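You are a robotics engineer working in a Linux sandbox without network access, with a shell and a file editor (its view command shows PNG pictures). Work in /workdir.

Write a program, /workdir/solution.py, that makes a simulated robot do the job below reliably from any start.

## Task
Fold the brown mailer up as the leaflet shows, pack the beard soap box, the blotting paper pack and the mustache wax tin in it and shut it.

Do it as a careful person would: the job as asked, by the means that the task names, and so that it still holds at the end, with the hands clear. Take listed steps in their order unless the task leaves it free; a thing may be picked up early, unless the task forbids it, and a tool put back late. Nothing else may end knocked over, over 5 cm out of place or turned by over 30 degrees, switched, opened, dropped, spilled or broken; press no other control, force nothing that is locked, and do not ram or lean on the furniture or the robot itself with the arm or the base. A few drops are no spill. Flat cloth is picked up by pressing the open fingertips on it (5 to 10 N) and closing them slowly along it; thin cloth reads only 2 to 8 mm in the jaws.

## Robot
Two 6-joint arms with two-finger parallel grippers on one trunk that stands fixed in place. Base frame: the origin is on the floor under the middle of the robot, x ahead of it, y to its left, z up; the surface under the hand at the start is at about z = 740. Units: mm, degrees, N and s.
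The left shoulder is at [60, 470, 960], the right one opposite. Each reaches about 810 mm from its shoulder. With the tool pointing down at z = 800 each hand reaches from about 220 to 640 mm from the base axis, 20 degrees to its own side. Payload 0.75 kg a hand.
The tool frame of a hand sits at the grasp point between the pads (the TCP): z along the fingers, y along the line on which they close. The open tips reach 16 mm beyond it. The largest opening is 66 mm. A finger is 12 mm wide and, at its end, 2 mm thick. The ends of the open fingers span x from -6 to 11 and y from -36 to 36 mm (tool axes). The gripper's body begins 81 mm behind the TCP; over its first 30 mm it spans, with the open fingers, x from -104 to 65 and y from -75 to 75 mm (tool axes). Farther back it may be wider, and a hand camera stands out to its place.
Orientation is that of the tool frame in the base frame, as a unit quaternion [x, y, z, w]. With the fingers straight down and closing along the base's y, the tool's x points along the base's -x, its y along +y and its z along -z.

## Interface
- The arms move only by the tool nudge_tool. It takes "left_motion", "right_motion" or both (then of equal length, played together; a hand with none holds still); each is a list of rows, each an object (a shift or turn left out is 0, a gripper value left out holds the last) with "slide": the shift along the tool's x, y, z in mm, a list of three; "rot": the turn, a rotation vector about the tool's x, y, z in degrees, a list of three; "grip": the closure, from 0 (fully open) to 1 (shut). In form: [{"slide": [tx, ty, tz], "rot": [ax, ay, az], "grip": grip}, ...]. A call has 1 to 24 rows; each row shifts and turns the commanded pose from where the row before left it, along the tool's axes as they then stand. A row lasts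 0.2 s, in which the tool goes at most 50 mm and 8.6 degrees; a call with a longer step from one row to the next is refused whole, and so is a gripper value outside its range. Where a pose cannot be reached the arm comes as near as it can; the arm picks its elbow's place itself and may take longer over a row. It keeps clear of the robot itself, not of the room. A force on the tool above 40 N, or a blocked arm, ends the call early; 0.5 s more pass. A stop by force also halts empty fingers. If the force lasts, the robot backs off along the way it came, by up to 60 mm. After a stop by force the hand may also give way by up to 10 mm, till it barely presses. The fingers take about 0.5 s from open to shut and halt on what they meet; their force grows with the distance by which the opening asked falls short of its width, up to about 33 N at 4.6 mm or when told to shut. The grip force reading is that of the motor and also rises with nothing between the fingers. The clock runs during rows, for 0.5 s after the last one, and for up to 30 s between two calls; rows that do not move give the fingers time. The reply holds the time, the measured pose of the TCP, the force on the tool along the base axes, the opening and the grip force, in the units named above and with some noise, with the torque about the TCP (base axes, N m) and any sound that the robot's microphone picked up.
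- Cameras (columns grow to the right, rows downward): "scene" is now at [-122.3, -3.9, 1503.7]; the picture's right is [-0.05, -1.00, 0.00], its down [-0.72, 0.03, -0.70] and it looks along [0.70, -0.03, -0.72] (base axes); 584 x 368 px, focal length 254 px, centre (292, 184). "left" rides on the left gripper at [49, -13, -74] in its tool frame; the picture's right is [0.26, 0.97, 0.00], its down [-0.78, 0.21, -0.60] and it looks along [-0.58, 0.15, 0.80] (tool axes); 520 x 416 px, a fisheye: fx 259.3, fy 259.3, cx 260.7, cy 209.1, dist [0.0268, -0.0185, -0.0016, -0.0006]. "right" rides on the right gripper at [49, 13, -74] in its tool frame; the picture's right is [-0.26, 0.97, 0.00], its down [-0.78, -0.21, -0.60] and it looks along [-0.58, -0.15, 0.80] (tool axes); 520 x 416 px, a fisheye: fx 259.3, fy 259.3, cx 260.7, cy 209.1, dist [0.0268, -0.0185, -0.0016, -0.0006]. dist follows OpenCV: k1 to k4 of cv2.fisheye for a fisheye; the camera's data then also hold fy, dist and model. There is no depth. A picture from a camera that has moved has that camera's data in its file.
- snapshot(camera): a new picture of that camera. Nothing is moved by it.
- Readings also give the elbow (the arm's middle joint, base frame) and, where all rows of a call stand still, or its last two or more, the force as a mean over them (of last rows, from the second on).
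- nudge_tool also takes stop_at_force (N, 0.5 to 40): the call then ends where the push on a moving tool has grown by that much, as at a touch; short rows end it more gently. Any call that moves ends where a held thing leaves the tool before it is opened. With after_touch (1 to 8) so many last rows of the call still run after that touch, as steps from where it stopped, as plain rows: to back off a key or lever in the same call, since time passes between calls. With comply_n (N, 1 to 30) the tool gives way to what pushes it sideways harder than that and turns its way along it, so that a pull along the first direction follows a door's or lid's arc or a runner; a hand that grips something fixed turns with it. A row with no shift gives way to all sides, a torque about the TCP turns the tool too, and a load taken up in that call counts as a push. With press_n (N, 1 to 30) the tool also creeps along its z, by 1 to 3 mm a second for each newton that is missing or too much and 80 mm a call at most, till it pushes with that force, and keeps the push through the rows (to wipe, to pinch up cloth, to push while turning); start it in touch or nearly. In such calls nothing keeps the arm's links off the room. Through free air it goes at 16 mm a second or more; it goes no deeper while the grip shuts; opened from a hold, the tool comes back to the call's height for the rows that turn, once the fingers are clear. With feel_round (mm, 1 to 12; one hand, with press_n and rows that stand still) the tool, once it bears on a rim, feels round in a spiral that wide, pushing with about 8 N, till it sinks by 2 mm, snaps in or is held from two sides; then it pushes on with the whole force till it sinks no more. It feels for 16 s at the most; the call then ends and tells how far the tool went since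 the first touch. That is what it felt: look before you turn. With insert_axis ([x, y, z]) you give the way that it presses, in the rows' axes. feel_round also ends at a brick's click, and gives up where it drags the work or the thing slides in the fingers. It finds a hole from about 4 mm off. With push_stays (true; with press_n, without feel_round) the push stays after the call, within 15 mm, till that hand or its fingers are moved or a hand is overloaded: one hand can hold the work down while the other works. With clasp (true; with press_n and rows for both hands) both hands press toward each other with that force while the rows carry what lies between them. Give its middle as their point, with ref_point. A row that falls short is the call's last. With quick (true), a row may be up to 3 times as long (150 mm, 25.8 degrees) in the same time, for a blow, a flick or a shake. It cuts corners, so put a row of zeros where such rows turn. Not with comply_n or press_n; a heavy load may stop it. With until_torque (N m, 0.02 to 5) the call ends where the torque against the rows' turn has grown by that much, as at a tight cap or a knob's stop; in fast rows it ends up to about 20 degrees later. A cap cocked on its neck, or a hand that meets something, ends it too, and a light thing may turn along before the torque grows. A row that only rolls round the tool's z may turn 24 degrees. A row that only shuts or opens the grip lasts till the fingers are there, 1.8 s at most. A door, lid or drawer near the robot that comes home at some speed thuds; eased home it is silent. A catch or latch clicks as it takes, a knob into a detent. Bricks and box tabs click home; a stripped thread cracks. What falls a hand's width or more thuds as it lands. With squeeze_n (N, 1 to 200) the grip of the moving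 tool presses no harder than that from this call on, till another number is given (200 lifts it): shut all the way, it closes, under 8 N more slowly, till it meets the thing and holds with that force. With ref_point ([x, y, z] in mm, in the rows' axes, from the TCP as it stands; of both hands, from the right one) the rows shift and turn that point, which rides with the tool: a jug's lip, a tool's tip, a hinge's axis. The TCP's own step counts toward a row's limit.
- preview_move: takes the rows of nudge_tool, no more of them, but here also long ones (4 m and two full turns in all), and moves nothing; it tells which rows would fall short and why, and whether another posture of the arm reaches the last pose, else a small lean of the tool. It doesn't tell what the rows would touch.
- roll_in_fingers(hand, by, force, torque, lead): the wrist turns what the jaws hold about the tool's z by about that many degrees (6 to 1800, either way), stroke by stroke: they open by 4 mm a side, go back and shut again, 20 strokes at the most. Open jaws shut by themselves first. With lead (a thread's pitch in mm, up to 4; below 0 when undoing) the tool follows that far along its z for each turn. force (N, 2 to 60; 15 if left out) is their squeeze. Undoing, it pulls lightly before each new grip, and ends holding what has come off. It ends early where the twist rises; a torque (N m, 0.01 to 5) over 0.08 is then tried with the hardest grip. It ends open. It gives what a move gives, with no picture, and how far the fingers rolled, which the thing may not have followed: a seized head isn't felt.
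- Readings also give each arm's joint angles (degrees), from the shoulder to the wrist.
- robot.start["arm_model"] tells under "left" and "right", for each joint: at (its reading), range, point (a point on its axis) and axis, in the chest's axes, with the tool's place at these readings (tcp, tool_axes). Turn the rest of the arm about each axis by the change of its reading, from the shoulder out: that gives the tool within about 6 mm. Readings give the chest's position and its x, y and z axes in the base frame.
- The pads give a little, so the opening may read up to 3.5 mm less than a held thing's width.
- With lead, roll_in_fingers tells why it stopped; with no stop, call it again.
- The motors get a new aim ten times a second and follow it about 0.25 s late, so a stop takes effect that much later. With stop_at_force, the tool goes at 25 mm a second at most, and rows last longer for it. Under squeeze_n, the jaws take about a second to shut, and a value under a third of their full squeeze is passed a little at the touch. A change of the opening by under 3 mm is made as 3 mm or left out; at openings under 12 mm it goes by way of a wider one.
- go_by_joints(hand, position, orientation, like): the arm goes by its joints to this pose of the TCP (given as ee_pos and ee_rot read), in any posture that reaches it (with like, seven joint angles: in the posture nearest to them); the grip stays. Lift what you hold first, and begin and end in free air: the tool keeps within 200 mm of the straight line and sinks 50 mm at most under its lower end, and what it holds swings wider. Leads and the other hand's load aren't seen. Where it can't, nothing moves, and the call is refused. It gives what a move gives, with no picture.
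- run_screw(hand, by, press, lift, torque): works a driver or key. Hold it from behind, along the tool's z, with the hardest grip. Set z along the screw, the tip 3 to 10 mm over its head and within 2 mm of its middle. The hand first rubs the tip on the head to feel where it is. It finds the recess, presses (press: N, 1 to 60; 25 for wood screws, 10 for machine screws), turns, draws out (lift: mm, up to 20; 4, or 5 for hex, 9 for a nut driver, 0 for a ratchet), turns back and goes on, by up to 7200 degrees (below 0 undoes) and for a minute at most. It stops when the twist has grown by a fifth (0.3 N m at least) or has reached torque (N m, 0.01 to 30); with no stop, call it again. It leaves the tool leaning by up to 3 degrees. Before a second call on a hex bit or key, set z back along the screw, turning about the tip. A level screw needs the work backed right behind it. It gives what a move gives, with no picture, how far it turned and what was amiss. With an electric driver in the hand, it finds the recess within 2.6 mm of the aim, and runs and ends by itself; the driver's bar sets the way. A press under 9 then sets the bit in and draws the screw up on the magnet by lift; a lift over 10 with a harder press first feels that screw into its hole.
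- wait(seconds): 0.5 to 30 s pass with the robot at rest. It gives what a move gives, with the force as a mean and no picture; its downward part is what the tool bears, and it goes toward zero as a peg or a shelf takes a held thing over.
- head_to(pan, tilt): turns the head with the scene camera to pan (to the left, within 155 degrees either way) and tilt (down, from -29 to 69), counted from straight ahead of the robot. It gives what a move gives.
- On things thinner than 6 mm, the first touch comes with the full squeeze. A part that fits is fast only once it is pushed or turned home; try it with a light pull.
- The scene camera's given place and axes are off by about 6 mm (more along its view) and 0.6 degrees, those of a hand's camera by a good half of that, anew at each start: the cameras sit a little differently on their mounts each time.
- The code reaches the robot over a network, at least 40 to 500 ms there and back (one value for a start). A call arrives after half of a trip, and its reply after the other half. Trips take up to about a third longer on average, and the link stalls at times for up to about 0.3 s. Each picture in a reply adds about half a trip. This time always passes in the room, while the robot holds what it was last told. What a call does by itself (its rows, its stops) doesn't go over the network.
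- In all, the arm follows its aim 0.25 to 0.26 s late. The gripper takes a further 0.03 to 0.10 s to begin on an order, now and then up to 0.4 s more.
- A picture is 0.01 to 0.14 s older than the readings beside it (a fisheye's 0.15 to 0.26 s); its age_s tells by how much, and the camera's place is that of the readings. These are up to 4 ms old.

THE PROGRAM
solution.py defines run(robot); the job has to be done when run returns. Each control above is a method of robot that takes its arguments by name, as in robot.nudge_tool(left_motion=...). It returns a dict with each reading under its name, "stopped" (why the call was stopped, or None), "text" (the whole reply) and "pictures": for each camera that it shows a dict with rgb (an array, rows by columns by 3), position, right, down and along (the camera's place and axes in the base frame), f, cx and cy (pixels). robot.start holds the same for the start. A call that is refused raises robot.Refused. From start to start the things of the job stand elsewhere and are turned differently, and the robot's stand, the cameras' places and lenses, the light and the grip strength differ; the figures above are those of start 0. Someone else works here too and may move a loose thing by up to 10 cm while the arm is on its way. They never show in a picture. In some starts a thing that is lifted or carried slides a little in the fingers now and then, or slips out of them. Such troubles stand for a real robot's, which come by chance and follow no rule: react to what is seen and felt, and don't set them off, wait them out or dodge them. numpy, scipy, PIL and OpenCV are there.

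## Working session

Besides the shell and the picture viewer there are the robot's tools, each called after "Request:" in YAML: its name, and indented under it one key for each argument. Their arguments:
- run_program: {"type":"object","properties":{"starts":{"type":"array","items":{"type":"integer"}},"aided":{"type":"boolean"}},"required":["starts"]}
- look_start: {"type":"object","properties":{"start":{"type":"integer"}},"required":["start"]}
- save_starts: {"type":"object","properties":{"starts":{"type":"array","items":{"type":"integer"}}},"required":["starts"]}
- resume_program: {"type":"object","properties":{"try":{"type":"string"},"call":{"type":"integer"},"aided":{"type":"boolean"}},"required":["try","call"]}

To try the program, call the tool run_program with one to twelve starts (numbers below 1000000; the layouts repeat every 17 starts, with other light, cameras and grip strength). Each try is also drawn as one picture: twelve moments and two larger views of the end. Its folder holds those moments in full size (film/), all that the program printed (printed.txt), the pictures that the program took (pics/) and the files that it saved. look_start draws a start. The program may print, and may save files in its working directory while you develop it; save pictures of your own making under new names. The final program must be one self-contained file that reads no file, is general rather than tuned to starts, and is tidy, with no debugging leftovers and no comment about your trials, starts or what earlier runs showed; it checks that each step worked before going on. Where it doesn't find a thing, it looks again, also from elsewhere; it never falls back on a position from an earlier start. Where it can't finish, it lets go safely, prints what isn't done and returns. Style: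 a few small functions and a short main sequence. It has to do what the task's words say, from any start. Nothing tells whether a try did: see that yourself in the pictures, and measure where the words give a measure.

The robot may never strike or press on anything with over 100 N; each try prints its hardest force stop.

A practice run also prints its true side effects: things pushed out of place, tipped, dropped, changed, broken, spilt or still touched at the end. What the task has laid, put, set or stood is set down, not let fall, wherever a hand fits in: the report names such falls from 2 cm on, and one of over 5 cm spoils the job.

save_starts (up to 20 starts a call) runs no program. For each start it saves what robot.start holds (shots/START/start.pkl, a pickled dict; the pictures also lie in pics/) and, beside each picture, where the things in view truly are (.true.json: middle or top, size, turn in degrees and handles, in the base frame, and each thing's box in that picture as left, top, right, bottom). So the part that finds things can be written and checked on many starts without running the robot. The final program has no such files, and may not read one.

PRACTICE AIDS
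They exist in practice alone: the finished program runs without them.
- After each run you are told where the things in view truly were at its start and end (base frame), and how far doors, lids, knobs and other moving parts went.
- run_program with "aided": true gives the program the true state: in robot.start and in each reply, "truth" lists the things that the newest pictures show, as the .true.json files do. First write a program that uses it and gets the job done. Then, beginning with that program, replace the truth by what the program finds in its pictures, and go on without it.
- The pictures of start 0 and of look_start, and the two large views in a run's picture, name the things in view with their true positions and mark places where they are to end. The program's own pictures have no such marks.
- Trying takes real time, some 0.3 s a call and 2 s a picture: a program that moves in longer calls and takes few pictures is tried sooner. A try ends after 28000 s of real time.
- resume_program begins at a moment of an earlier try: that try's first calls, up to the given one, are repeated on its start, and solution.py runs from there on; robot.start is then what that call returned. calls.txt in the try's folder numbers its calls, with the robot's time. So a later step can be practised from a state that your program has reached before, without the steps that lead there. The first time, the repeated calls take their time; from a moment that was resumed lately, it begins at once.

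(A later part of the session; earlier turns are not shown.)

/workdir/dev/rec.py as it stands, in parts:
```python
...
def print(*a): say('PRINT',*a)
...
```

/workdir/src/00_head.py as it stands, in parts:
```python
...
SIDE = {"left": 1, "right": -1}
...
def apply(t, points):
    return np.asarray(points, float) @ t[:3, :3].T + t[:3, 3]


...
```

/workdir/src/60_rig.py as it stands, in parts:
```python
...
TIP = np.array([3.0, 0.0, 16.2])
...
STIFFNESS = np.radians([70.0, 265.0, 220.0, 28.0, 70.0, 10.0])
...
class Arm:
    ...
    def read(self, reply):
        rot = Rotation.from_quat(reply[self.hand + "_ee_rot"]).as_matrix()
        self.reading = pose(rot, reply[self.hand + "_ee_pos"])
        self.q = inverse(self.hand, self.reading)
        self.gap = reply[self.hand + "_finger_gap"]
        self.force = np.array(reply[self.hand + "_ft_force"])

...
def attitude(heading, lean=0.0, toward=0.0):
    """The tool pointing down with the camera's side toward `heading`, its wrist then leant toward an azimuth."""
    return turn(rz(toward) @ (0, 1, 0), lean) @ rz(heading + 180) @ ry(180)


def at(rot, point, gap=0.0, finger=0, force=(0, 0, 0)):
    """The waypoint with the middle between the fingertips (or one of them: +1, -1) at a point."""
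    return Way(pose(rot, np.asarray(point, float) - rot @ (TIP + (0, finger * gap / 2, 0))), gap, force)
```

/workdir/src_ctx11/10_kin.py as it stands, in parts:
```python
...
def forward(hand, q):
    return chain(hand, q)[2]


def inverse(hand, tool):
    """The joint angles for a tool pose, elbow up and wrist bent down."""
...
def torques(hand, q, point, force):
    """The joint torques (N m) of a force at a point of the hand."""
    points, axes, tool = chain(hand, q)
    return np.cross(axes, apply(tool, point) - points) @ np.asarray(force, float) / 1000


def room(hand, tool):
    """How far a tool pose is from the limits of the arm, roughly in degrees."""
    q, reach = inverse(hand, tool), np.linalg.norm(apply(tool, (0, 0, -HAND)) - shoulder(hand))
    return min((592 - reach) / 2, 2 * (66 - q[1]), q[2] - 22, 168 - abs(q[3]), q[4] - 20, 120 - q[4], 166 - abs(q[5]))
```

```bash
cd /workdir; cat src/80_steps.py
```

```text
# ---------------------------------------------------------------- folding

# The mailer is folded at the bench. While its lid lies flat it needs more room ahead, and so lies nearer.
BENCH, NEAR = np.array([362, 10, 0]), np.array([278, 10, 0])


def drag(rig, place):
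    """Slide the blank to a place with a fingertip on each side of it."""
    belief, hands, start = rig.belief, rig.hands.values(), rig.belief.box()
    points = (-10, 125), (35, 125), (40, 75), (88, 112), (175, 105)
    for hand in hands:
        ahead = [min(apply(box, (*p, 0) * hand.mirror)[0] for box in (start, box_at(place))) > 260 for p in points]
        hand.land(points[np.argmax(ahead)], hand.squared(180, 30, 90), 9)
    paths = {hand.name: [] for hand in hands}
    for stage in np.linspace(belief.place(), place, 6)[1:]:
        for hand in hands:
            tip = apply(hand.arm.way.tool, TIP)
            shift = apply(box_at(stage) @ inv(start), tip) - tip
            paths[hand.name].append(hand.arm.way.shifted(shift, force=hand.arm.way.force + 4 * unit(shift) - 2 * UP))
    belief.x[belief.PLACE] = place
    rig.move(paths, step=6)
    rig.move({hand.name: [hand.arm.way.shifted(0 * UP), hand.arm.way.shifted(8 * UP)] for hand in hands}, step=3)


def push(hand, holder, ways, step=8.0):
    """Take a hand through waypoints while the holding hand sets itself against the push."""
    rest = holder.arm.way
    braced = [rest.shifted(0 * UP, force=rest.force[2] * UP - 0.55 * way.force * (1, 1, 0)) for way in ways]
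    hand.rig.move({hand.name: ways, holder.name: braced}, step)
    watch(hand, holder)


def force_home(hand, holder, way, limit=22.0):
    """Bear down until the fingertip is as deep as the waypoint or presses with the limit, and let the crease set."""
    want, normal = apply(way.tool, TIP), unit(way.force)
    for _ in range(12):
        push(hand, holder, [way], step=4)
        short = (want - hand.arm.tip()) @ normal
        if short < 0.7 or hand.arm.force[2] > limit:
            break
        way = way.shifted(-min(short, 2.0) * UP, force=way.force)
    hand.rig.pause(6)
    watch(hand, holder)


def pry(hand, holder, panel, edge, inward, heading, shape, strokes, slack):
    """Lift a flat panel with one upright finger against its cut edge; shape(angle) gives the hinge angles.

    The first stroke (angle, force) holds by friction alone and leaves the edge a little up; the second gets under it.
    A finger that gets ahead of its way by more than the slack has slipped."""
    rig, edge, inward = hand.rig, np.array([*edge, 0.0]), unit([*inward, 0])
    outward = np.degrees(np.arctan2(-inward[1], -inward[0]))
    finger = np.sign(wrap(heading - outward))

    def way(point, force=0.0):
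        return hand.way(point, (heading, 6, outward), OPENING, finger, force * inward)

    def stage(angle, depth, force):
        point = hand.spot(panel, edge, shape(angle))
        return way(point + (level - min(depth, point[2] / 2)) * UP - (force == 0) * 6 * inward, force)

    def stroke(low, top, force, depth):
        for part in (0.1, 2, force):
            start = stage(low, depth, part)
            push(hand, holder, [start.shifted(0 * UP, force=start.force + hand.arm.way.force[2] * UP)], 2)
            if low == 0:
                rig.press(hand.name, 4)
        angles = low + (top - low) * np.array([0.02, 0.04, 0.07, 0.11, 0.17, 0.25, 0.375, 0.5, 0.625, 0.75, 0.875, 1])
        push(hand, holder, [stage(a, depth, force if a < 30 else 0.6 * force) for a in angles], 5)
        ahead = np.linalg.norm(hand.arm.tip() - apply(hand.arm.way.tool, TIP))
        rig.pause(3)
        return ahead

    def find_table(clearance):
        hand.go(way(edge - clearance * inward + 9 * UP))
        rig.feel(hand.name, way(edge - clearance * inward + 4 * UP), 2.0)
        return hand.tip(finger)[2] + 0.4

    hand.swing(way(edge - 5 * inward + 60 * UP))
    hand.go(way(edge - 5 * inward + 25 * UP))
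    rig.belief.loosen(3, 1)
    rig.look(hand.name)
    (first, force), (second, _) = strokes
    level, height, low = find_table(5), hand.spot(panel, edge, hand.angles())[2], 0
    if height > 20:
        low = min(range(second - 4), key=lambda a: abs(hand.spot(panel, edge, shape(a))[2] - height))
        hand.go(stage(low, 10, 0))
    else:
        for more in (0, 2, 1):
            held = stroke(0, first, force + more, 0) < slack
            push(hand, holder, [stage(t * first, 0, 0) for t in (1, 0.6, 0.3)], 10)
            level = find_table(5 if held else 8)
            if held:
                break
            say('slip', more)
    if stroke(low, *strokes[1], 10) > 22:
        raise Unfinished("the edge slipped off the finger")


def lift_lid(hand, holder):
    """Pry the lid up by its wing, so that it stays half way up afterwards."""
    def turned(angle, force):
        box = hand.rig.belief.box()
        return Way(box @ fold({"back": angle})["back"] @ inv(box) @ pried.tool, OPENING, force * pried.force)

    WATCH[:] = "back", "lid", "left wing"
    holder.hold((-10, -5), (30, 25, 78), 18)
    pry(hand, holder, "left wing", (212, 115), (-0.89, -0.46), 110,
        lambda a: {"back": a, "lid": min(8, 0.4 * a)}, ((22, 5.5), (48, 5.5)), 12)
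    pried = hand.arm.way
    push(hand, holder, [turned(a, 0.7) for a in (8, 16, 24, 30)])
    hand.rig.pause(4)
    push(hand, holder, [turned(a, 0) for a in (22, 10, -2, -14)], 12)
    hand.leave((10, 45, 0), (10, 30, 60))


def fold_front(hand, holder):
    """Card springs back by a good third, so the wall is folded far over."""
    def way(angle, pushing=1):
        frame = fold({"front": angle})["front"]
        edge = hand.spot("front", (-119.4, np.interp(angle, (55, 100), (26, 42)), -1.4), {"front": angle})
        normal, down = (frame[:3, 2], frame[:3, 0]) if angle > 90 else (np.array([1, 0, 0]), -UP)
        stance = -90, np.interp(angle, (45, 100), (6, 20)), np.interp(angle, (45, 75), (180, 100))
        return hand.way(edge + 10 * down, stance, OPENING, 1, pushing * 4.5 * normal)

    WATCH[:] = "front", "back", "left front ear"
    holder.hold((12, 3), (-90, 38, 65), 23, (0, 0, 110))
    if hand.angles()["front"] < 32:
        pry(hand, holder, "front", (-119.4, 26), (1, 0), -90, lambda a: {"front": a}, ((26, 9), (45, 9)), 10)
    else:
        start = way(30, 0).shifted(hand.along((-6, 0, 0)))
        hand.swing(start.shifted(70 * UP))
        hand.go(start)
        push(hand, holder, [way(a) for a in (35, 45)], 6)
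    push(hand, holder, [way(a) for a in range(55, 146, 10)], 10)
    force_home(hand, holder, way(153))
    push(hand, holder, [way(a, 0) for a in range(140, 75, -15)], 12)
    hand.leave((-15, 10, 60))


def fold_back(hand, holder):
    """Swing the lid over with a level finger under the tuck flap, then slide down it and press on the back wall."""
    def way(angle, reach=245, pushing=1):
        angles = {"back": angle, "lid": pushing * np.interp(reach, (120, 245), (0, 7))}
        lean = min(np.interp(angle, (25, 50), (74, 80)), np.interp(reach, (170, 245), (40, 80)))
        toward = np.interp(angle, (25, 50), (14, 0)) + np.interp(reach, (105, 245), (70, 90))
        point = reach, np.interp(reach, (105, 245), (30, 60)), np.interp(reach, (170, 245), (-3.5, -10))
        force = pushing * 200 / (reach - FLOOR_U) * fold(angles)["lid"][:3, 2]
        stance = np.interp(angle, (40, 130), (95, 160)), lean, toward
        return hand.way(hand.spot("lid", point, angles), stance, force=force)

    WATCH[:] = "back", "lid", "front", "left back ear"
    holder.hold((-10, 147), (180, 38, 90), 20, (0, 30, 60))
    start = hand.angles()["back"] - 3
    hand.swing(way(start, pushing=0).shifted(hand.along((0, 100, 10))))
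    hand.go(way(start, pushing=0))
    push(hand, holder, [way(a) for a in np.linspace(start, 130, 10)[1:]], 10)
    push(hand, holder, [way(130, reach) for reach in (220, 195, 170, 140, 105)], 6)
    force_home(hand, holder, way(151, 105))
    push(hand, holder, [way(131, r, 0.3) for r in (105, 145, 195)] + [way(a, pushing=0) for a in range(125, 75, -12)], 10)
    hand.leave((0, 100, 0))


def fold_flap(hand, holder, way, behind, top):
    """Push a flap from behind round its upright crease, wait for the crease to set and let it come back."""
    start = way(-10, 0).shifted(hand.along(behind))
    hand.swing(start.shifted(hand.along((0, 85, 65))))
    hand.go(start)
    push(hand, holder, [way(a) for a in np.linspace(-10, top, 11)], 10)
    hand.rig.pause(5)
    push(hand, holder, [way(a, 0) for a in range(135, 74, -15)], 12)
    hand.shift((0, 90, 65))


def flap_stance(angle, wall):
    stances = {"front": ((200, 55, 90), (200, 55, 77)), "back": ((-20, 55, 90), (0, 55, 103))}[wall]
    return [np.interp(angle, (60, 140), pair) for pair in zip(*stances)]


def fold_ear(hand, holder, wall):
    """The ear is pushed low down, where the push hardly bends its wall."""
    ear, end = f"left {wall} ear", np.sign(PANELS[wall][1][0])

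    def way(angle, pushing=1):
        angles = {wall: 87, ear: angle}
        point = hand.spot(ear, (75 * end, 131, -3 - 3 * abs(np.cos(np.radians(angle)))), angles)
        return hand.way(point, flap_stance(angle, wall), force=pushing * 1.8 * fold(angles)[ear][:3, 2])

    WATCH[:] = f"{hand.name} {wall} ear", wall
    fold_flap(hand, holder, way, (36 * end, -10, 0), 150)


def fold_ears(hand, holder):
    holder.clamp()
    for wall in "back", "front":
        if hand.angles()[f"left {wall} ear"] < 70:
            fold_ear(hand, holder, wall)
    hand.leave((0, 5, 20))


# The side walls are worked on at this u, clear of the lid.
SIDE_U = -8


def rolling(hand, outer, curl, reach, pushing=1):
    """A fingertip on the inner wall, so far from its crease; the other finger comes up to the outer wall."""
    top = np.interp(curl, (25, 50, 135), (4, 16, 98))
    angles = {"left outer": outer, "left top": top, "left inner": curl - top}
    point = hand.spot("left inner", (SIDE_U, 163.1 + reach, -2), angles)
    lean, gap = np.interp(curl, (135, 155), (10, 0)), np.interp(curl, (135, 155), (OPENING, 50))
    force = np.interp(curl, (20, 35), (0.4, 1)) * 150 / (reach + 5) * fold(angles)["left inner"][:3, 2]
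    force[1] = min(force[1], np.interp(curl, (60, 100), (0, -1.5)))
    return hand.way(point, (0, lean, 90), gap, 1, pushing * force)


def raise_side(hand, holder):
    def prying(angle):
        outer, curl = np.interp(angle, (0, 28, 70), (0, 5, 35)), np.interp(angle, (0, 28, 70), (0, 28, 42))
        return {"left outer": outer, "left top": 0.3 * curl, "left inner": 0.7 * curl}

    def raising(outer):
        edge = hand.spot("left inner", (SIDE_U, 225.3, -1.4), {"left outer": outer, "left top": 10, "left inner": 28})
        return hand.way(edge - 12 * UP, (0, 6, 90), np.interp(outer, (40, 80), (OPENING, 25)), -1, (0, -2, 0))

    WATCH[:] = [f"{hand.name} {n}" for n in ("outer", "top", "inner", "front ear", "back ear")] + ["front", "back"]
    holder.clamp(20)
    pry(hand, holder, "left inner", (SIDE_U, 225.3), (0, -1), 0, prying, ((22, 9), (70, 9)), 20)
    push(hand, holder, [raising(a) for a in (45, 58, 70, 80, 90)])
    hand.rig.pause(3)
    push(hand, holder, [hand.arm.way.shifted(hand.along(v)) for v in ((0, 20, 10), (0, 90, 30), (0, 150, 30))], 15)
    hand.leave((0, 0, 30))


def square_back(hand, holder):
    """Push the back wall nearly upright by the lid's wing.

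    Leaning more, its ears stand too high for the side walls; leaning less, the wings are in their way."""
    lid = hand.angles()["lid"]
    ways = [hand.way(hand.spot("lid", (182, 122, -6), {"back": a, "lid": lid}), (180, 55, 85)) for a in (65, 74, 81, 85.5)]
    hand.swing(ways[0].shifted(hand.along((0, 70, 50))))
    for way in ways:
        hand.go(way, step=6)
        hand.rig.settle(hand.name, 1.2)
        watch(hand, holder)
    hand.go(ways[0])
    hand.shift((0, 70, 50))


def roll_side(hand, holder):
    """Roll the inner wall over the ears, pushing close to the creases first so that the wall's top bends too."""
    def on_outer(angle, pushing=1):
        angles = {"left outer": angle}
        force = pushing * 2.5 * fold(angles)["left outer"][:3, 2] * (1, 1, 0)
        return hand.way(hand.spot("left outer", (SIDE_U, 152, -2), angles), (0, 10, 90), OPENING, 1, force)

    ways = [rolling(hand, 90, c, np.interp(c, (105, 156), (11, 58))) for c in (45, 60, 80, 100, 115, 130, 140, 148, 156)]
    if hand.angles()["left top"] + hand.angles()["left inner"] < 60:
        start = rolling(hand, 45, 15, 50, 0)
        ways = [rolling(hand, a, 22, 50) for a in (50, 70, 90)] + [rolling(hand, 90, 25, 11)] + ways
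    else:
        start = on_outer(45, 0)
        over = [on_outer(90).shifted(hand.along(v), force=on_outer(90).force) for v in ((0, 0, 20), (0, -20, 22))]
        ways = [on_outer(a) for a in (50, 70, 90)] + over + ways[4:]
    hand.swing(start.shifted(hand.along((0, 40, 50))))
    hand.go(start.shifted(hand.along((0, 30, 0))), start.shifted(hand.along((0, 15, 0))))
    hand.rig.settle(hand.name, 2.0)
    for way in ways:
        push(hand, holder, [way])


def latch_side(hand, holder):
    """Squeeze the rolled wall together and draw the inner wall down until both its tabs have clicked."""
    rig, clicks = hand.rig, hand.rig.clicks
    for height in (10, 30, 20, 35):
        if height > 10:
            hand.go(hand.way(np.array([SIDE_U, 89, height]), (0, 0, 90), 24))
        rig.grip(hand.name, 0)
        watch(hand, holder)
        top = hand.tip()[2]
        for force in range(8, 40, 4):
            hand.go(hand.arm.way.shifted(0 * UP, force=-force * UP))
            if hand.tip()[2] < top - 3 or hand.arm.force[2] > 29:
                break
        watch(hand, holder)
        hand.shift((0, 0, 0))
        rig.grip(hand.name, 24)
        watch(hand, holder)
        if rig.clicks >= clicks + 2:
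            break
    hand.leave((0, 0, 100))


def fold_side(hand, holder):
    WATCH[:] = [f"{hand.name} {n}" for n in ("outer", "top", "inner", "front ear", "back ear")] + ["front", "back"]
    holder.clamp(20)
    square_back(hand, holder)
    mark(hand.rig, 'squared ' + hand.name, '')
    roll_side(hand, holder)
    mark(hand.rig, 'rolled ' + hand.name, '')
    latch_side(hand, holder)


def seat_side(hand):
    """Bear on the top of a side wall until its tabs are home."""
    WATCH[:] = [f"{hand.name} {n}" for n in ("outer", "top", "inner", "front ear", "back ear")] + ["front", "back"]
    rig, way = hand.rig, hand.way(np.array([-28, 86, 72]), (-90, 3, 90), 14)
    hand.swing(way.shifted(50 * UP))
    hand.go(way.shifted(4 * UP))
    rig.settle(hand.name)
    rig.feel(hand.name, way, 3.0)
    for force in (12, 20, 30):
        rig.press(hand.name, force)
        watch(hand, hand)
    rig.pause(3)
    hand.leave((0, 0, 10), (0, 0, 50))


# ---------------------------------------------------------------- shutting

def fold_tuck(hand, holder):
    """Take the tuck flap by its corner and turn it about its crease. Left a little open, it holds the lid shut."""
    def way(angles, gap, out=0.0):
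        moved = box @ fold({**upright, **angles})["tuck"] @ inv(box @ fold(upright)["tuck"])
        return Way(moved @ grasp.tool @ pose(None, (0, 0, -out)), gap)

    WATCH[:] = "back", "lid", "tuck"
    holder.hold_ridge()
    rig, box, now, upright = hand.rig, hand.rig.belief.box(), hand.angles(), {"back": 90}
    grasp = hand.way(hand.spot("tuck", (252, 52, 0), upright), (-90, 60, 90))
    hand.swing(way(now, 40, 60))
    hand.go(way(now, 40))
    rig.settle(hand.name, 1.5)
    rig.grip(hand.name, 4)
    watch(hand, holder)
    push(hand, holder, [way({"tuck": a}, 4) for a in np.linspace(now["tuck"], 120, 9)[1:]], 10)
    rig.pause(5)
    push(hand, holder, [way({"tuck": a}, 4) for a in (100, 85, 70)], 10)
    rig.grip(hand.name, 30)
    hand.leave((0, 55, 30))


def fold_wing(hand, holder):
    def way(angle, pushing=1):
        angles = {"back": 89, "lid": pushing * np.interp(angle, (0, 30, 90, 150), (0, 7, 0, -4)), "left wing": angle}
        point = hand.spot("left wing", (168, 125, -3 - 3 * abs(np.cos(np.radians(angle)))), angles)
        return hand.way(point, flap_stance(angle, "back"), force=pushing * 3 * fold(angles)["left wing"][:3, 2])

    WATCH[:] = "back", "lid", "tuck", hand.name + " wing"
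    holder.clamp(20, 20, 10)
    fold_flap(hand, holder, way, (15, 0, 0), 152)
    hand.leave((0, 5, 10))


def shut_lid(hand, holder):
    """One fingertip on the tuck flap and one on the lid bring the lid down with the flap inside the front wall.

    The lid may catch the holding hand's fingertips, so these are drawn out while it is still held down."""
    def both(lid, tuck, on_lid, on_tuck, forward, down):
        angles = {"back": 89.5, "lid": lid, "tuck": tuck}
        rear = hand.spot("lid", (229 - on_lid, 30, -1.4), angles)
        front = hand.spot("tuck", (229 + on_tuck, 30, -1.4), angles)
        u, _, z = rear - front
        tilt = np.degrees(np.arctan2(z, u))
        stance = -90, np.hypot(tilt, 22), np.degrees(np.arctan2(22, -tilt))
        return hand.way((rear + front) / 2, stance, np.hypot(u, z), force=(forward, 0, -down))

    def one(panel, reach, lid, tuck, down):
        point = hand.spot(panel, (reach, 30, -1.4), {"back": 89.5, "lid": lid, "tuck": tuck})
        return hand.way(point, (-90, 22, 90), OPENING, 1 if panel == "tuck" else -1, (0, 0, -down))

    WATCH[:] = "back", "lid", "tuck", "left wing", "right wing", "front"
    holder.hold_ridge()
    ways = [one("tuck", 271, 0, tuck, down) for tuck, down in ((55, 0), (80, 2), (100, 3))]
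    ways += [both(*stage) for stage in ((3, 116, 20, 42, 0, 3), (15, 116, 27, 41, -2, 4), (30, 116, 35, 39, -1, 5),
                                        (45, 116, 43, 37, 0, 6), (55, 116, 48, 35, 1, 6), (63, 116, 52, 31, 2, 6),
                                        (72, 110, 54, 24, 2, 6))]
    ways += [one("lid", 175, lid, 90, down) for lid, down in ((76, 5), (83, 6), (90, 8), (91, 14))]
    hand.swing(ways[0].shifted(30 * UP))
    for way in ways:
        push(hand, holder, [way], 6)
    holder.leave((0, 15, 12), (0, 30, 50))
    hand.leave((0, 0, 10), (0, 0, 60))
```

```bash
cd /workdir; cat src/85_pack.py src/88_main.py; cat dev/rec.py dev/build.py dev/full.py
```

```text
# ---------------------------------------------------------------- picking and placing

SLOT = {SOAP: (2, 48), TIN: (14, -49), PAPER: (-6, -1)}
GRASP_HEIGHT, TILT = 5.0, 15.0
HAND_BOXES = np.array([[(-14, -46, -15), (16, 46, 17)], [(-29, -62, -72), (31, 62, -15)], [(-116, -78, -230), (71, 78, -68)]])


def look_for(rig, camera, name):
    picture = rig.picture(camera)
    view = rig.belief.camera(camera, picture)
    thing = find_thing(picture, view, name, False) or find_thing(picture, view, name, True)
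    report(rig, camera, name, thing)
    return thing


def locate(rig, name):
    """Look for a thing from the head, then from each hand. While it lies still, a close look at it counts for more."""
    thing = look_for(rig, "scene", name)
    for x, y in ((380, 400), (480, 260), (340, 200)):
        for hand, s in SIDE.items():
            if thing is None:
                rig.swing(hand, at(attitude(180), (x, y * s, 1000), OPENING))
                thing = look_for(rig, hand, name) or look_for(rig, "scene", name)
                rig.swing(hand, post(hand))
    if thing is None:
        raise Unfinished(f"the {name} is nowhere to be seen")
    close = rig.close_looks.get(name)
    return close if close and np.linalg.norm(close.place - thing.place) < 20 else thing


def bearing(hand, point):
    x, y = (point - shoulder(hand))[:2]
    return np.degrees(np.arctan2(y, x))


def grasp_way(thing, heading, tilt, gap=OPENING):
    return at(attitude(heading, tilt, heading + 180), thing.place + GRASP_HEIGHT * UP, gap)


def choose_grasp(rig, thing, tilts):
    """The hand, heading and tilt that reach a thing across its width with the most room."""
    poses = fold(rig.belief.angles())
    card = np.concatenate([apply(rig.belief.box() @ poses[n], EDGE_POINT[EDGE_PANEL == k]) for k, n in enumerate(NAMES)])
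    ledge = [(175, y, 825) for y in range(-600, 600, 10)]
    obstacles = np.concatenate([card[card[:, 2] > TABLE + 6], ledge])
    headings = range(0, 360, 15) if thing.name == TIN else (thing.heading, thing.heading + 180)
    options = []
    for hand in SIDE:
        for heading in headings:
            for tilt in tilts:
                ways = [grasp_way(thing, heading, tilt).shifted(z * UP) for z in (0, 35, 70, 120)]
                inside = [apply(inv(way.tool), obstacles)[:, None] for way in ways]
                if all(room(hand, way.tool) > 0 for way in ways[:3]) and not any(
                        np.all((p > HAND_BOXES[:, 0]) & (p < HAND_BOXES[:, 1]), 2).any() for p in inside):
                    twist = (SIDE[hand] * (heading - bearing(hand, thing.place))) % 360
                    score = min(room(hand, ways[0].tool), 8) - abs(tilt - TILT) - abs(twist - 70) / 20 + SIDE[hand] * thing.place[1] / 10
                    options.append((score, hand, heading, tilt))
    return max(options)[1:] if options else None


def pick(rig, thing, hand, heading, tilt):
    """Hover, look again and take hold. Returns the thing as it lay and the heading of the hand."""
    arm = rig.arms[hand]
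    rig.hands[hand].swing(grasp_way(thing, heading, tilt).shifted(150 * UP))
    rig.close_looks[thing.name] = None
    for height in (100, 65, 35):
        rig.go(hand, grasp_way(thing, heading, tilt).shifted(height * UP), step=25)
        seen = look_for(rig, hand, thing.name)
        if seen:
            rig.close_looks[thing.name] = seen
            turned = 0 if thing.name == TIN else (seen.heading - heading + 90) % 180 - 90
            if np.linalg.norm(seen.place - thing.place) > 30 or abs(turned) > 20:
                raise Unfinished(f"the {thing.name} is not where it was")
            thing, heading = seen, heading + turned
    if not rig.close_looks[thing.name]:
        raise Unfinished(f"the {thing.name} is not under the hand")
    way = grasp_way(thing, heading, tilt)
    rig.go(hand, way.shifted(8 * UP), step=10)
    rig.settle(hand, 1.5)
    rig.go(hand, way, step=5)
    rig.grip(hand, 0)
    rig.carrying, rig.close_looks[thing.name] = hand, None
    rig.go(hand, arm.way.shifted(30 * UP), step=10)
    check_hold(arm, thing)
    return thing, heading


def check_hold(arm, thing):
    if abs(arm.gap - thing.size[1] + 1) > 6:
        raise Unfinished(f"the {thing.name} is not in the fingers")


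def carry(rig, hand, start, end, point, tilt):
    """Move a held thing level to a point, and there turn the hand to a heading the way that the wrist can go."""
    origin = apply(rig.arms[hand].way.tool, TIP)
    first, last = (start - bearing(hand, origin)) % 360, (end - bearing(hand, point)) % 360
    stages = [(place, first) for place in np.linspace(origin, point, 4)[1:]]
    stages += [(point, twist) for twist in np.linspace(first, last, 2 + int(abs(last - first) / 20))[1:]]
    headings = [bearing(hand, place) + twist for place, twist in stages]
    rig.go(hand, *[at(attitude(h, tilt, h + 180), place) for h, (place, _) in zip(headings, stages)])


def set_down(rig, hand, way, thing):
    """Lower a held thing until it stands, and let go."""
    arm = rig.arms[hand]
    rig.go(hand, way.shifted(12 * UP), step=10)
    rig.settle(hand, 1.5)
    check_hold(arm, thing)
    rig.feel(hand, way.shifted(8 * UP), 3.0, reach=20, step=1.2)
    say('down', thing.name, arm.tip() - apply(way.tool, TIP), arm.gap, arm.force)
    rig.go(hand, arm.way.shifted(1 * UP))
    rig.carrying = None
    rig.grip(hand, thing.size[1] + 3)
    rig.go(hand, arm.way.shifted(-25 * arm.way.tool[:3, 2]), step=6)


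def put_in(rig, hand, thing, heading):
    """Carry a held thing over the side wall and set it in its place, the hand leaning away from wall and lid."""
    hand = rig.hands[hand]
    u, v = SLOT[thing.name] * hand.mirror[:2]
    lean, tilt = 16 * np.round(v / 50), TILT + max(u - 4, 0) / 2
    stance = 0, np.hypot(tilt, lean), np.degrees(np.arctan2(-lean, -tilt))
    carry(rig, hand.name, heading, rig.belief.place()[2], apply(rig.belief.box(), (-40, 310 * hand.side, 35)), TILT)
    over = (-6, 175, 35), (-6, 150, 85), (-6, v - 1.5 * lean, 85)
    hand.go(*[hand.way(np.array(point), (0, TILT, 180)) for point in over], step=20)
    check_hold(hand.arm, thing)
    rig.look(hand.name)
    hand.go(hand.way(np.array([u - 4, v - lean, 60]), stance))
    set_down(rig, hand.name, hand.way(np.array([u, v, GRASP_HEIGHT + CARD / 2]), stance), thing)
    hand.go(hand.way(np.array([-6, v - 1.5 * lean, 90]), stance, hand.arm.way.gap))
    hand.leave((-15, 60, 80))


def slide(rig, name, start, end):
    """Draw a thing in or beside the mailer to another place, with the fingertips on its top."""
    side = "left" if start[1] > -15 else "right"
    hand, stance, above = rig.hands[side], (20, 45, 110), (-10, 30, 50)
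    if abs(start[1]) < FLOOR_V:
        rig.hands[OTHER[side]].hold_ridge()
        stance, above = (0, 20, 180), (-15, 0, 50)
    start, end = start * hand.mirror[:2], end * hand.mirror[:2]
    hand.land(start, stance, 8, above, height=42, reach=38)
    shift, rest = hand.along((*(end - start), 0)), hand.arm.way
    hand.go(rest.shifted(shift, force=rest.force + 0.5 * unit(shift)), step=6)
    watch(hand, hand)
    hand.leave((0, 0, 30), above)


def out_of_the_way(rig, place):
    """Whether a thing there is clear of the hands' work and of the blank on its way to the bench."""
    stages = np.linspace(rig.belief.place(), NEAR, 6)
    swept = np.concatenate([apply(box_at(stage), EDGE_POINT) for stage in stages])
    return abs(place[1]) > 335 and np.linalg.norm((swept - place)[:, :2], axis=1).min() > 50


def park(rig, thing, others):
    """Set a thing down beside the work, turned so that it is easy to take again."""
    grasp = choose_grasp(rig, thing, (15, 5, 25, 35, 45, -15, -25, -35, -45))
    if grasp is None:
        raise Unfinished(f"no hand gets at the {thing.name}")
    hand, heading, tilt = grasp
    thing, heading = pick(rig, thing, hand, heading, tilt)
    places = [np.array([x, y * SIDE[hand], TABLE]) for x in range(300, 541, 20) for y in range(365, 486, 30)]
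    place = min(places, key=lambda p: np.linalg.norm(p - thing.place) + 1000 * (not out_of_the_way(rig, p))
                + 10 * sum(max(0, 100 - np.linalg.norm(p - other.place)) for other in others))
    twist = (SIDE[hand] * (heading - bearing(hand, thing.place))) % 360
    end = bearing(hand, place) + SIDE[hand] * np.clip(twist, 50, 310)
    carry(rig, hand, heading, end, place + 35 * UP, tilt)
    set_down(rig, hand, at(attitude(end, tilt, end + 180), place + GRASP_HEIGHT * UP), thing)
    rig.hands[hand].leave((0, 0, 110))


def in_the_way(rig):
    things = [locate(rig, name) for name in SIZE]
    return [t for t in things if not out_of_the_way(rig, t.place)], things


def clear_bench(rig):
    near, things = in_the_way(rig)
    for thing in near:
        park(rig, thing, [t for t in things if t is not thing])
        things = [locate(rig, name) if name == thing.name else t for name, t in zip(SIZE, things)]


def pack(rig, name, waiting):
    """Put a thing in the mailer. One that lies badly for that is first moved to where it lies better."""
    thing = locate(rig, name)
    grasp, (u, v, _) = choose_grasp(rig, thing, [TILT]), apply(inv(rig.belief.box()), thing.place)
    if grasp is not None:
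        put_in(rig, grasp[0], *pick(rig, thing, *grasp))
    elif FLOOR_V < abs(v) < 190 and u < FLOOR_U:
        slide(rig, name, (u, v), (-30, 240 * np.sign(v)))
    else:
        park(rig, thing, [locate(rig, other) for other in waiting])


def place_inside(rig, name):
    """Where the last pictures show a thing in the mailer, or None. Walls hide parts of it, so each only tells a bearing."""
    weights, places = [], []
    for camera, picture in rig.pictures.items():
        view = rig.belief.camera(camera, picture)
        for place, _, _ in patches(picture, view, name, TABLE + CARD):
            place, eye = apply(inv(rig.belief.box()), [place, view[:3, 3]])[:, :2]
            if abs(place[0]) < FLOOR_U and abs(place[1]) < 80:
                weights.append(np.eye(2) - 0.98 * np.outer(unit(place - eye), unit(place - eye)))
                places.append(weights[-1] @ place)
    return np.linalg.solve(sum(weights), sum(places)) if len(places) > 1 else None


def arrange(rig, names):
    """Draw back to its place what lies so far off that a wing or the next thing would come down on it."""
    for name in 2 * names:
        place = place_inside(rig, name)
        say('lies', name[:5], place)
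        if place is not None and np.any(np.abs(place - SLOT[name]) > (16, 12 if name == PAPER else 5.5)):
            attempt(rig, f"shift the {name}", lambda: slide(rig, name, place, SLOT[name]))


# ---------------------------------------------------------------- the job

@contextmanager
def reporting(rig, aim):
    """Tell of a trouble and go on."""
    try:
        yield
    except (Unfinished, rig.robot.Refused) as trouble:
        print(f"{aim}: {trouble}")


def withdraw(rig):
    """Set down what is carried. Then both hands let go and stand back, the one that holds the mailer last."""
    carrier, rig.carrying = rig.carrying, None
    if carrier and rig.arms[carrier].gap > 10:
        with reporting(rig, "set down"):
            rig.feel(carrier, rig.arms[carrier].way, 3.0, reach=110, step=3)
    for hand in sorted(rig.hands.values(), key=lambda hand: hand.way_out is not None):
        for _ in range(3):
            if hand.busy:
                with reporting(rig, "stand back"):
                    hand.leave()


def attempt(rig, aim, step, goal=None):
    """Do a step, stand back and look. Returns whether the mailer is seen clearly."""
    with reporting(rig, aim):
        step()
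    withdraw(rig)
    clear = np.mean(survey(rig, goal)) > GOOD_FIT
    mark(rig, aim, '')
    return clear


def achieve(rig, aim, step, done, goal=None, tries=3, remedy=None):
    """Try a step until it shows to be done. The goal tells which hinges it moves, and to about where."""
    if skip(rig, aim): return
    for count in range(tries):
        if count and remedy:
            remedy()
        if attempt(rig, aim, step, goal) and done():
            return
    raise Unfinished(f"could not {aim}")


def folded(rig, least, *hinges):
    return lambda: all(rig.belief.angles()[name] > least for name in hinges)


def bring_to(rig, place):
    achieve(rig, f"bring the blank to {place[0]:.0f}", lambda: drag(rig, place), lambda: rig.belief.near(place, 12, 5), tries=4)


def make_room(rig):
    """Bring the blank a little farther ahead, in case the table ends too close to its front edge for a finger."""
    bring_to(rig, BENCH + (np.clip(rig.belief.place()[0] + 12 - BENCH[0], 5, 25), 0, 0))


def fold_up(rig):
    left, right = rig.hands.values()
    bring_to(rig, NEAR)
    achieve(rig, "lift the lid", lambda: lift_lid(left, right), folded(rig, 25, "back"), {"back": 34, "lid": 2}, 5)
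    bring_to(rig, BENCH)
    achieve(rig, "raise the front wall", lambda: fold_front(left, right), folded(rig, 80, "front"),
            {"front": 92, "left front ear": -35, "right front ear": -35}, 5, lambda: make_room(rig))
    if not rig.belief.near(BENCH, 15, 6):
        bring_to(rig, BENCH)
    achieve(rig, "raise the back wall", lambda: fold_back(left, right), folded(rig, 80, "back"),
            {"back": 95, "lid": 2, "front": 84, "left back ear": -30, "right back ear": -30})
    for hand, holder in ((right, left), (left, right)):
        ears = f"{hand.name} front ear", f"{hand.name} back ear"
        achieve(rig, f"fold in the {hand.name} ears", lambda: fold_ears(hand, holder), folded(rig, 65, *ears),
                {"front": 89, "back": 87, **dict.fromkeys(ears, 90)})
    for hand, holder in ((left, right), (right, left)):
        outer, top, inner, *ears = (f"{hand.name} {part}" for part in ("outer", "top", "inner", "front ear", "back ear"))
        achieve(rig, f"raise the {hand.name} wall", lambda: raise_side(hand, holder), folded(rig, 30, outer),
                {outer: 44, top: 10, inner: 10})
        achieve(rig, f"roll the {hand.name} wall", lambda: fold_side(hand, holder), folded(rig, 76, outer),
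                {"front": 90, "back": 87, outer: 90, top: 85, inner: 92})
        rig.belief.expect(dict.fromkeys((outer, top, inner, *ears), 90), 1)
        achieve(rig, f"seat the {hand.name} wall", lambda: seat_side(hand), lambda: rig.clicks >= (2 if hand is left else 4))
        rig.belief.locked.update(dict.fromkeys(("front", "back", outer, *ears), 89.5))


def fill(rig):
    order = list(SIZE)
    for count, name in enumerate(order, 1):
        achieve(rig, f"pack the {name}", lambda: pack(rig, name, order[count:]),
                lambda: place_inside(rig, name) is not None, tries=10)
        if hasattr(rig, 'pictures'): arrange(rig, order[:count])


def shut(rig):
    left, right = rig.hands.values()
    achieve(rig, "fold the tuck flap", lambda: fold_tuck(left, right), folded(rig, 50, "tuck"), {"tuck": 66, "lid": 2})
    for hand, holder in ((left, right), (right, left)):
        wing = f"{hand.name} wing"
        achieve(rig, f"fold the {wing}", lambda: fold_wing(hand, holder), folded(rig, 85, wing), {wing: 95, "lid": 0})
    achieve(rig, "shut the lid", lambda: shut_lid(left, right), folded(rig, 85, "lid"), {"lid": 90, "tuck": 89}, 2)


def job(rig):
    if not skip(rig, 'cal'):
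        calibrate(rig)
        for hand in SIDE:
            rig.swing(hand, post(hand))
        mark(rig, 'cal')
    achieve(rig, "clear the bench", lambda: clear_bench(rig), lambda: not in_the_way(rig)[0], tries=5)
    fold_up(rig)
    fill(rig)
    shut(rig)


import pickle as _pk, traceback as _tb
np.set_printoptions(precision=1,suppress=True,linewidth=170)
class Rec:
    def __init__(s,robot):
        s._r=robot; s.start=robot.start; s.Refused=robot.Refused; s.log=[]; s.n=0; s.truth={}; s._add('start',{},robot.start)
    def _add(s,m,kw,r):
        d={k:v for k,v in r.items() if k not in('pictures',)}
        d['pictures']={}
        for c,p in r.get('pictures',{}).items():
            d['pictures'][c]={k:v for k,v in p.items() if k!='rgb'}
            d['pictures'][c]['png']=cv2.imencode('.png',p['rgb'])[1].tobytes()
        s.log.append((m,kw,d)); s.last=r
        for t in r.get('truth') or []: TRUTH[t['name']]=t
    def note(s,tag,**kw): s.log.append(('note',dict(tag=tag,call=s.n,**kw),{}))
    def __getattr__(s,m):
        f=getattr(s._r,m)
        def g(**kw):
            r=f(**kw); s.n+=1; s._add(m,kw,r)
            for l in r.get('text','').split('\n'):
                if 'click' in l or 'thud' in l or 'sound' in l or 'crack' in l: say('SOUND',l[:120])
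            return r
        return g
REC=[None]
def note(tag,**kw): REC[0].note(tag,**kw)
_upd=Belief.update
def _update(s,name,picture,*a,**k):
    x0,c0=s.x.copy(),s.cov.copy(); r=_upd(s,name,picture,*a,**k); note('fit',name=name,x0=x0,cov0=c0,x=s.x.copy(),share=r,args=a,edges=s.edges); return r
Belief.update=_update
_mv=Rig.move
def _move(s,paths,*a,**k):
    try: _mv(s,paths,*a,**k)
    finally:
        for h in paths:
            A=s.arms[h]; note('moved',h=h,want=A.way.tool,tool=A.tool(),q=A.q.copy(),qd=s.belief.joints(h,A.way.tool),qc=inverse(h,A.command),heading=A.heading.copy(),trim=A.trim.copy(),force=A.way.force,ft=s.reply[h+'_ft_force'],box=s.belief.box())
Rig.move=_move
def say(*a): note('say',text=' '.join(str(x) for x in a))
def short(n): return n[13:].replace('lid wing','wing').replace('wall top','top').replace(' wall','').replace(' flap','')
def truth(rig,cam='scene',tag=''):
    R=REC[0]; T=[]
    for c in cam.split():
        t=rig.robot.snapshot(camera=c).get('truth') or []; T+=t.get('things',t) if isinstance(t,dict) else t
    d={short(t['name']):t['now'] for t in T if 'now' in t}; b=[(*t['centre'],wrap(t['yaw']+90),t['tilt']) for t in T if t['name']=='brown mailer'][:1]
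    bel=rig.belief.angles(); sh=lambda k:k.replace('left ','L').replace('right ','R').replace(' ear','E')
    note('state',label=tag,angles={**bel,**d},box=pose(rz(b[0][3]),np.add(b[0][:3],(0,0,.4))) if b else rig.belief.box(),**{h:(a.tool(),a.gap) for h,a in rig.arms.items()})
    say('T',tag,' '.join(f'{sh(k)} {d[k]:.0f}'+(f'({bel[k]:.0f})' if abs(bel[k]-d[k])>2.5 and SHOW_BELIEF else '') for k in HINGES if k in d and (abs(d[k])>1.5 or SHOW_BELIEF and abs(bel[k])>3)),'| box',*[f'{v:.0f}' for v in (b[0] if b else ())],'bel',rig.belief.x[Belief.BOX][[0,1,5]],'F',*[np.round(a.force).astype(int) for a in rig.arms.values()]); return d
SHOW_BELIEF=False
def where(rig,h,finger=0,tag=''):
    A=rig.arms[h]; B=inv(rig.belief.box())
    say(tag,h,'tip',apply(B,A.tip(finger)),'want',apply(B@A.way.tool,TIP+(0,finger*A.way.gap/2,0)),'gap',A.gap,'F',rig.reply[h+'_ft_force'],[l for l in rig.reply['text'].split('\n') if 'sound' in l or 'hear' in l])
def checkpoint(rig,name):
    import base64
    st=dict(x=rig.belief.x,cov=rig.belief.cov,arms={h:{k:(v.__dict__ if k=='way' else v) for k,v in a.__dict__.items() if k!='belief'} for h,a in rig.arms.items()},extra={k:v for k,v in rig.__dict__.items() if k not in('robot','belief','arms','reply','seen')})
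    note('checkpoint',name=name,state=_pk.dumps(st))
def restore(rig):
    st=_pk.loads(STATE); rig.belief.x,rig.belief.cov=st['x'],st['cov']; rig.__dict__.update(st['extra']); rig.reply=rig.robot.start
    for h,d in st['arms'].items():
        w=d.pop('way'); rig.arms[h].__dict__.update(d); rig.arms[h].way=Way(w['tool'],w['gap'],w['force'])
def run(robot):
    REC[0]=r=Rec(robot)
    try: main(r)
    except Exception as e: say('ERR',[f'{f.name}:{f.lineno}' for f in _tb.extract_tb(e.__traceback__)][1:],repr(e)[:200])
    finally: _pk.dump(r.log,open('log.pkl','wb'))
def now(rig,*names):
    t=rig.robot.last.get('truth') or []; d={short(x['name']):x['now'] for x in t if 'now' in x}; return [d.get(n) for n in names]
def watch(hand,holder):
    w=hand.arm.way; B=inv(hand.rig.belief.box()); want=apply(B@w.tool,TIP)*hand.mirror
    say(*['-' if a is None else f'{a:.0f}' for a in now(hand.rig,*WATCH)],'| want',want.round().astype(int),'off',hand.tip()-want,'gap',round(hand.arm.gap),'F',(hand.arm.force*hand.mirror).round().astype(int),holder.arm.force.round().astype(int))
def true_things(rig): return {t['name']:t for t in (rig.robot.last.get('truth') or []) if t['name'] in SIZE}
def report(rig,camera,name,thing):
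    t=true_things(rig).get(name)
    if thing is None: say('see',camera,name[:5],None)
    elif t and VERBOSE: say('see',camera,name[:5],'err',thing.place[:2]-t['centre'][:2],round((thing.heading-t['yaw']+90)%180-90)*(name!=TIN),'miss',round(thing.miss,1),'!'*(thing.size!=SIZE[name]))
def things(rig):
    b=[t for t in rig.robot.last.get('truth') or [] if t['name']=='brown mailer']; B=inv(pose(rz(b[0]['yaw']+90),b[0]['centre']) if b else rig.belief.box())
    say('things',*[f"{n[:5]} {apply(B,t['centre']).round()} yaw {(t['yaw']+np.degrees(np.arctan2(B[1,0],B[0,0]))+90)%180-90:.0f} tilt {t['tilt']}" for n,t in true_things(rig).items()])
VERBOSE=True

# ---- context 7
WATCH=[]
def print(*a): say('PRINT',*a)
_skipping=[None]
def skip(rig,aim):
    if _skipping[0] is None: _skipping[0]=RESUME is not None
    if _skipping[0]:
        if aim==RESUME: _skipping[0]=False
        return True
    if aim==globals().get('STOP'): raise KeyError('stop')
    return False
TRUTH={}
def mark(rig,label,cam='scene'):
    if cam: rig.robot.snapshot(camera=cam)
    for t in rig.robot.last.get('truth') or []: TRUTH[t['name']]=t
    d={short(n):t['now'] for n,t in TRUTH.items() if 'now' in t}; b=TRUTH.get('brown mailer'); bel=rig.belief.angles()
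    box=pose(rz(b['yaw']+90),np.add(b['centre'],(0,0,.4))) if b else rig.belief.box()
    note('state',label=label,angles={**bel,**d},belief=bel,place=rig.belief.place(),box=box,clicks=rig.clicks,things={n:TRUTH[n] for n in SIZE if n in TRUTH},**{h:(a.tool(),a.gap) for h,a in rig.arms.items()})
    say('T',label); checkpoint(rig,label)
def checkpoint(rig,name):
    st=dict(locked=rig.belief.locked,x=rig.belief.x,cov=rig.belief.cov,arms={h:{k:(v.__dict__ if k=="way" else v) for k,v in a.__dict__.items() if k!="belief"} for h,a in rig.arms.items()},
      hands={h:dict(busy=a.busy,way_out=a.way_out) for h,a in rig.hands.items()},extra={k:v for k,v in rig.__dict__.items() if k not in('robot','belief','arms','reply','seen','hands','pictures','close_looks')})
    note('checkpoint',name=name,state=_pk.dumps(st))
_restore=restore
def restore(rig):
    _restore(rig); rig.belief.locked=_pk.loads(STATE).get("locked",{})
    for h,d in _pk.loads(STATE).get('hands',{}).items(): rig.hands[h].__dict__.update(d)
_survey=survey
def survey(rig,goal=None):
    B=rig.belief; x,cov,prior=B.x.copy(),B.cov.copy(),B.angles(); n0=len(rig.robot.log)
    shares=_survey(rig,goal); names=list(rig.pictures); fresh={}
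    for m,kw,r in rig.robot.log[n0:]:
        for t in r.get('truth') or []: fresh[t['name']]=t
    TRUTH.update(fresh); b=fresh.get('brown mailer'); true=np.array([*b['centre'][:2],wrap(b['yaw']+90)]) if b else None
    d={short(n):t['now'] for n,t in TRUTH.items() if 'now' in t}
    if b and not hasattr(rig,'bias'): rig.bias=B.place()-true
    note('survey',angles=d,prior=prior,true=true,things={n:TRUTH[n] for n in SIZE if n in TRUTH},x=x,cov=cov,names=names,goal=goal or {},post=B.angles(),shares=shares,err=B.place()-true-rig.bias if b else None)
    say('shares',*np.round(shares,2),'err',B.place()-true-rig.bias if b else '',*[f'{k} {d[k]:.0f}({B.angles()[k]:.0f})' for k in d if abs(d[k]-B.angles()[k])>5])
    return shares
def main(robot):
    rig=Rig(robot)
    if STATE: restore(rig)
    job(rig)
"""build.py exp.py [run start checkpoint]: make solution.py for an experiment; prints what resume_program needs"""
import sys,glob,pickle
s=''.join(open(f).read() for f in sorted(glob.glob('/workdir/src/[0-8]*.py')))
s+=open('/workdir/dev/rec.py').read()+'\n'+open(sys.argv[1]).read()
if len(sys.argv)>2:
    d=glob.glob(f'/workdir/runs/{int(sys.argv[2]):03d}_start{sys.argv[3]}')[0]
    L=pickle.load(open(d+'/log.pkl','rb')); c=[kw for m,kw,r in L if m=='note' and kw['tag']=='checkpoint' and kw['name']==sys.argv[4]][int(sys.argv[5]) if len(sys.argv)>5 else -1]
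    total=sum(m not in('note','start') for m,_,_ in L); lines=open(d+'/calls.txt').read().strip().split('\n'); last=int(lines[-1].split()[0])
    s+=f'\nSTATE={c["state"]!r}\nRESUME={sys.argv[4]!r}\n'; print('resume',d,'call',c['call']+last-total)
else: s+='\nSTATE=None\nRESUME=None\n'
compile(s,'solution.py','exec'); open('/workdir/solution.py','w').write(s)
VERBOSE=False
```

```bash
cd /workdir; cat dev/lib.py | head -40; cat > /tmp/r.py <<'E'
import glob
exec(''.join(open(f).read() for f in sorted(glob.glob('/workdir/src/[0-7]*.py'))))
for hand,s in SIDE.items():
  for st in ((0,45,90),(90,50,90),(90,65,90),(90,72,90),(90,78,90),(-90,55,90),(100,72,100),(110,72,110)):
    w=at(attitude(st[0]*s,st[1],st[2]*s),(362-25,10+87*s,740+70))
    q=inverse(hand,w.tool)
    d=np.linalg.lstsq(np.eye(6),torques(hand,q,TIP,(0,0,-16))/STIFFNESS,rcond=None)[0]
    print(hand,st,round(room(hand,w.tool)),q.round(),d.round(1),(apply(forward(hand,q+d),TIP)-apply(w.tool,TIP)).round())
E
python3 /tmp/r.py
```

```text
import glob,pickle,json,sys,os
for _f in sorted(glob.glob('/workdir/src/[0-8]*.py')): exec(compile(open(_f).read(),_f,'exec'))
sys.path.insert(0,'/workdir/dev')
from lib0 import sheet,load,pics
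def overlay(p,edges=None,camera=None,angles=None,s=2):
    im=cv2.resize(p['rgb'],None,fx=s,fy=s,interpolation=cv2.INTER_CUBIC)
    if camera is not None:
        P=Picture(p); poses=fold(angles)
        for n in NAMES:
            o=np.array(PANELS[n][3],float); o=np.vstack([np.linspace(a,b,8) for a,b in zip(o,np.roll(o,-1,0))])
            c=apply(inv(camera)@poses[n],np.c_[o,np.zeros(len(o))]); q=(P.project(c)+.5)*s-.5
            if c[:,2].min()>5: cv2.polylines(im,[(q*4).astype(np.int32)],True,(0,120,255),1,cv2.LINE_AA,2)
    if edges is not None:
        for a,g,h in zip(edges['at'],edges['agree'],edges['hidden']):
            cv2.circle(im,tuple((((a+.5)*s-.5)*4).astype(int)),5,(0,255,0) if g else (120,120,120) if h else (255,0,0),-1,cv2.LINE_AA,2)
    return im
TRUE=np.load('/workdir/dev/true_poses.npy')
def mpose(x,y,yaw): return pose(rz(yaw),[x,y,TABLE+CARD/2])
def true_pose(st): x,y,a=TRUE[st%17]; return mpose(x,y,a+90)
def rpose(r,h): return pose(Rotation.from_quat(r[h+'_ee_rot']).as_matrix(),r[h+'_ee_pos'])
def plot(series,path='/tmp/a.png',cols=3,size=(420,300)):
    """series: list of (title,[(x,y),...])"""
    ims=[]
    for title,cs in series:
        im=np.full((size[1],size[0],3),255,np.uint8); X=np.concatenate([c[0] for c in cs]); Y=np.concatenate([c[1] for c in cs])
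        x0,x1,y0,y1=X.min(),X.max()+1e-9,Y.min(),Y.max()+1e-9
        f=lambda x,y:(int(45+(x-x0)/(x1-x0)*(size[0]-60)),int(size[1]-25-(y-y0)/(y1-y0)*(size[1]-55)))
        for t in np.linspace(0,1,5):
            x,y=x0+t*(x1-x0),y0+t*(y1-y0); cv2.line(im,f(x,y0),f(x,y1),(225,225,225)); cv2.line(im,f(x0,y),f(x1,y),(225,225,225))
            cv2.putText(im,f'{x:.3g}',(f(x,y0)[0]-15,size[1]-8),0,.35,(0,0,0)); cv2.putText(im,f'{y:.3g}',(2,f(x0,y)[1]),0,.35,(0,0,0))
        for (x,y),col in zip(cs,[(0,0,200),(200,0,0),(0,150,0),(200,120,0),(150,0,150),(0,150,150)]*3):
            pts=[f(a,b) for a,b in zip(x,y)]; cv2.polylines(im,[np.array(pts)],False,col,1,cv2.LINE_AA)
            for p in pts: cv2.circle(im,p,2,col,-1)
        ims.append(im)
    sheet(ims,path,cols,labels=[s[0] for s in series])
def surveys(run,st):
    """the logged surveys: note, pictures, the label of the state that follows"""
    L=load(run,st); out=[]; T={}
    short=lambda n:n[13:].replace('lid wing','wing').replace('wall top','top').replace(' wall','').replace(' flap','')
    for i,(m,kw,r) in enumerate(L):
left (0, 45, 90) 14 [ 39.  25. 120.  85.  34. 144.] [ 0.   1.6  1.1 -2.2 -1.1  0.2] [ -9.  12. -21.]
left (90, 50, 90) 18 [  37.   26.  121.   94.   38. -135.] [ 0.   1.5  1.1 -2.3 -1.5 -0. ] [ -9.  12. -22.]
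left (90, 65, 90) 10 [  33.   33.  124.  111.   54. -156.] [ 0.   1.5  0.9 -2.1 -2.3 -0. ] [-11.  11. -24.]
left (90, 72, 90) 4 [  31.   37.  124.  114.   63. -162.] [ 0.   1.5  0.8 -1.8 -2.5  0. ] [-11.   9. -24.]
left (90, 78, 90) 0 [  30.   41.  124.  117.   71. -166.] [ 0.   1.5  0.8 -1.6 -2.7  0. ] [-11.   7. -24.]
left (-90, 55, 90) 23 [ 35.  29. 123. 102.  43.  35.] [ 0.   1.5  1.  -2.3 -1.9  0. ] [-10.  12. -23.]
left (100, 72, 100) -3 [  35.   35.  130.  131.   62. -169.] [ 0.   1.5  0.9 -1.2 -2.6 -0. ] [-11.   9. -25.]
left (110, 72, 110) -8 [  41.   34.  135.  149.   63. -174.] [ 0.   1.6  1.  -0.6 -2.7 -0. ] [-10.  10. -26.]
right (0, 45, 90) 12 [ 41.  26. 117.  85.  32. 147.] [ 0.   1.6  1.2 -2.2 -1.1  0.2] [ -9. -13. -22.]
right (90, 50, 90) 16 [  40.   27.  118.   94.   36. -133.] [ 0.   1.6  1.1 -2.3 -1.5  0. ] [ -9. -13. -23.]
right (90, 65, 90) 11 [  36.   34.  122.  112.   53. -155.] [ 0.   1.6  1.  -2.2 -2.3 -0. ] [-11. -11. -26.]
right (90, 72, 90) 5 [  34.   38.  122.  117.   62. -161.] [ 0.   1.6  0.9 -1.9 -2.5  0. ] [-11. -10. -26.]
right (90, 78, 90) 1 [  33.   42.  121.  119.   69. -165.] [ 0.   1.5  0.8 -1.7 -2.7  0. ] [-11.  -8. -26.]
right (-90, 55, 90) 22 [ 38.  30. 120. 103.  42.  37.] [ 0.   1.6  1.1 -2.3 -1.9  0. ] [-10. -13. -25.]
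right (100, 72, 100) -2 [  38.   36.  128.  133.   60. -168.] [ 0.   1.6  1.  -1.2 -2.6 -0. ] [-11. -10. -26.]
right (110, 72, 110) -7 [  44.   35.  132.  151.   60. -173.] [ 0.   1.6  1.  -0.7 -2.7 -0. ] [-10. -11. -27.]
```

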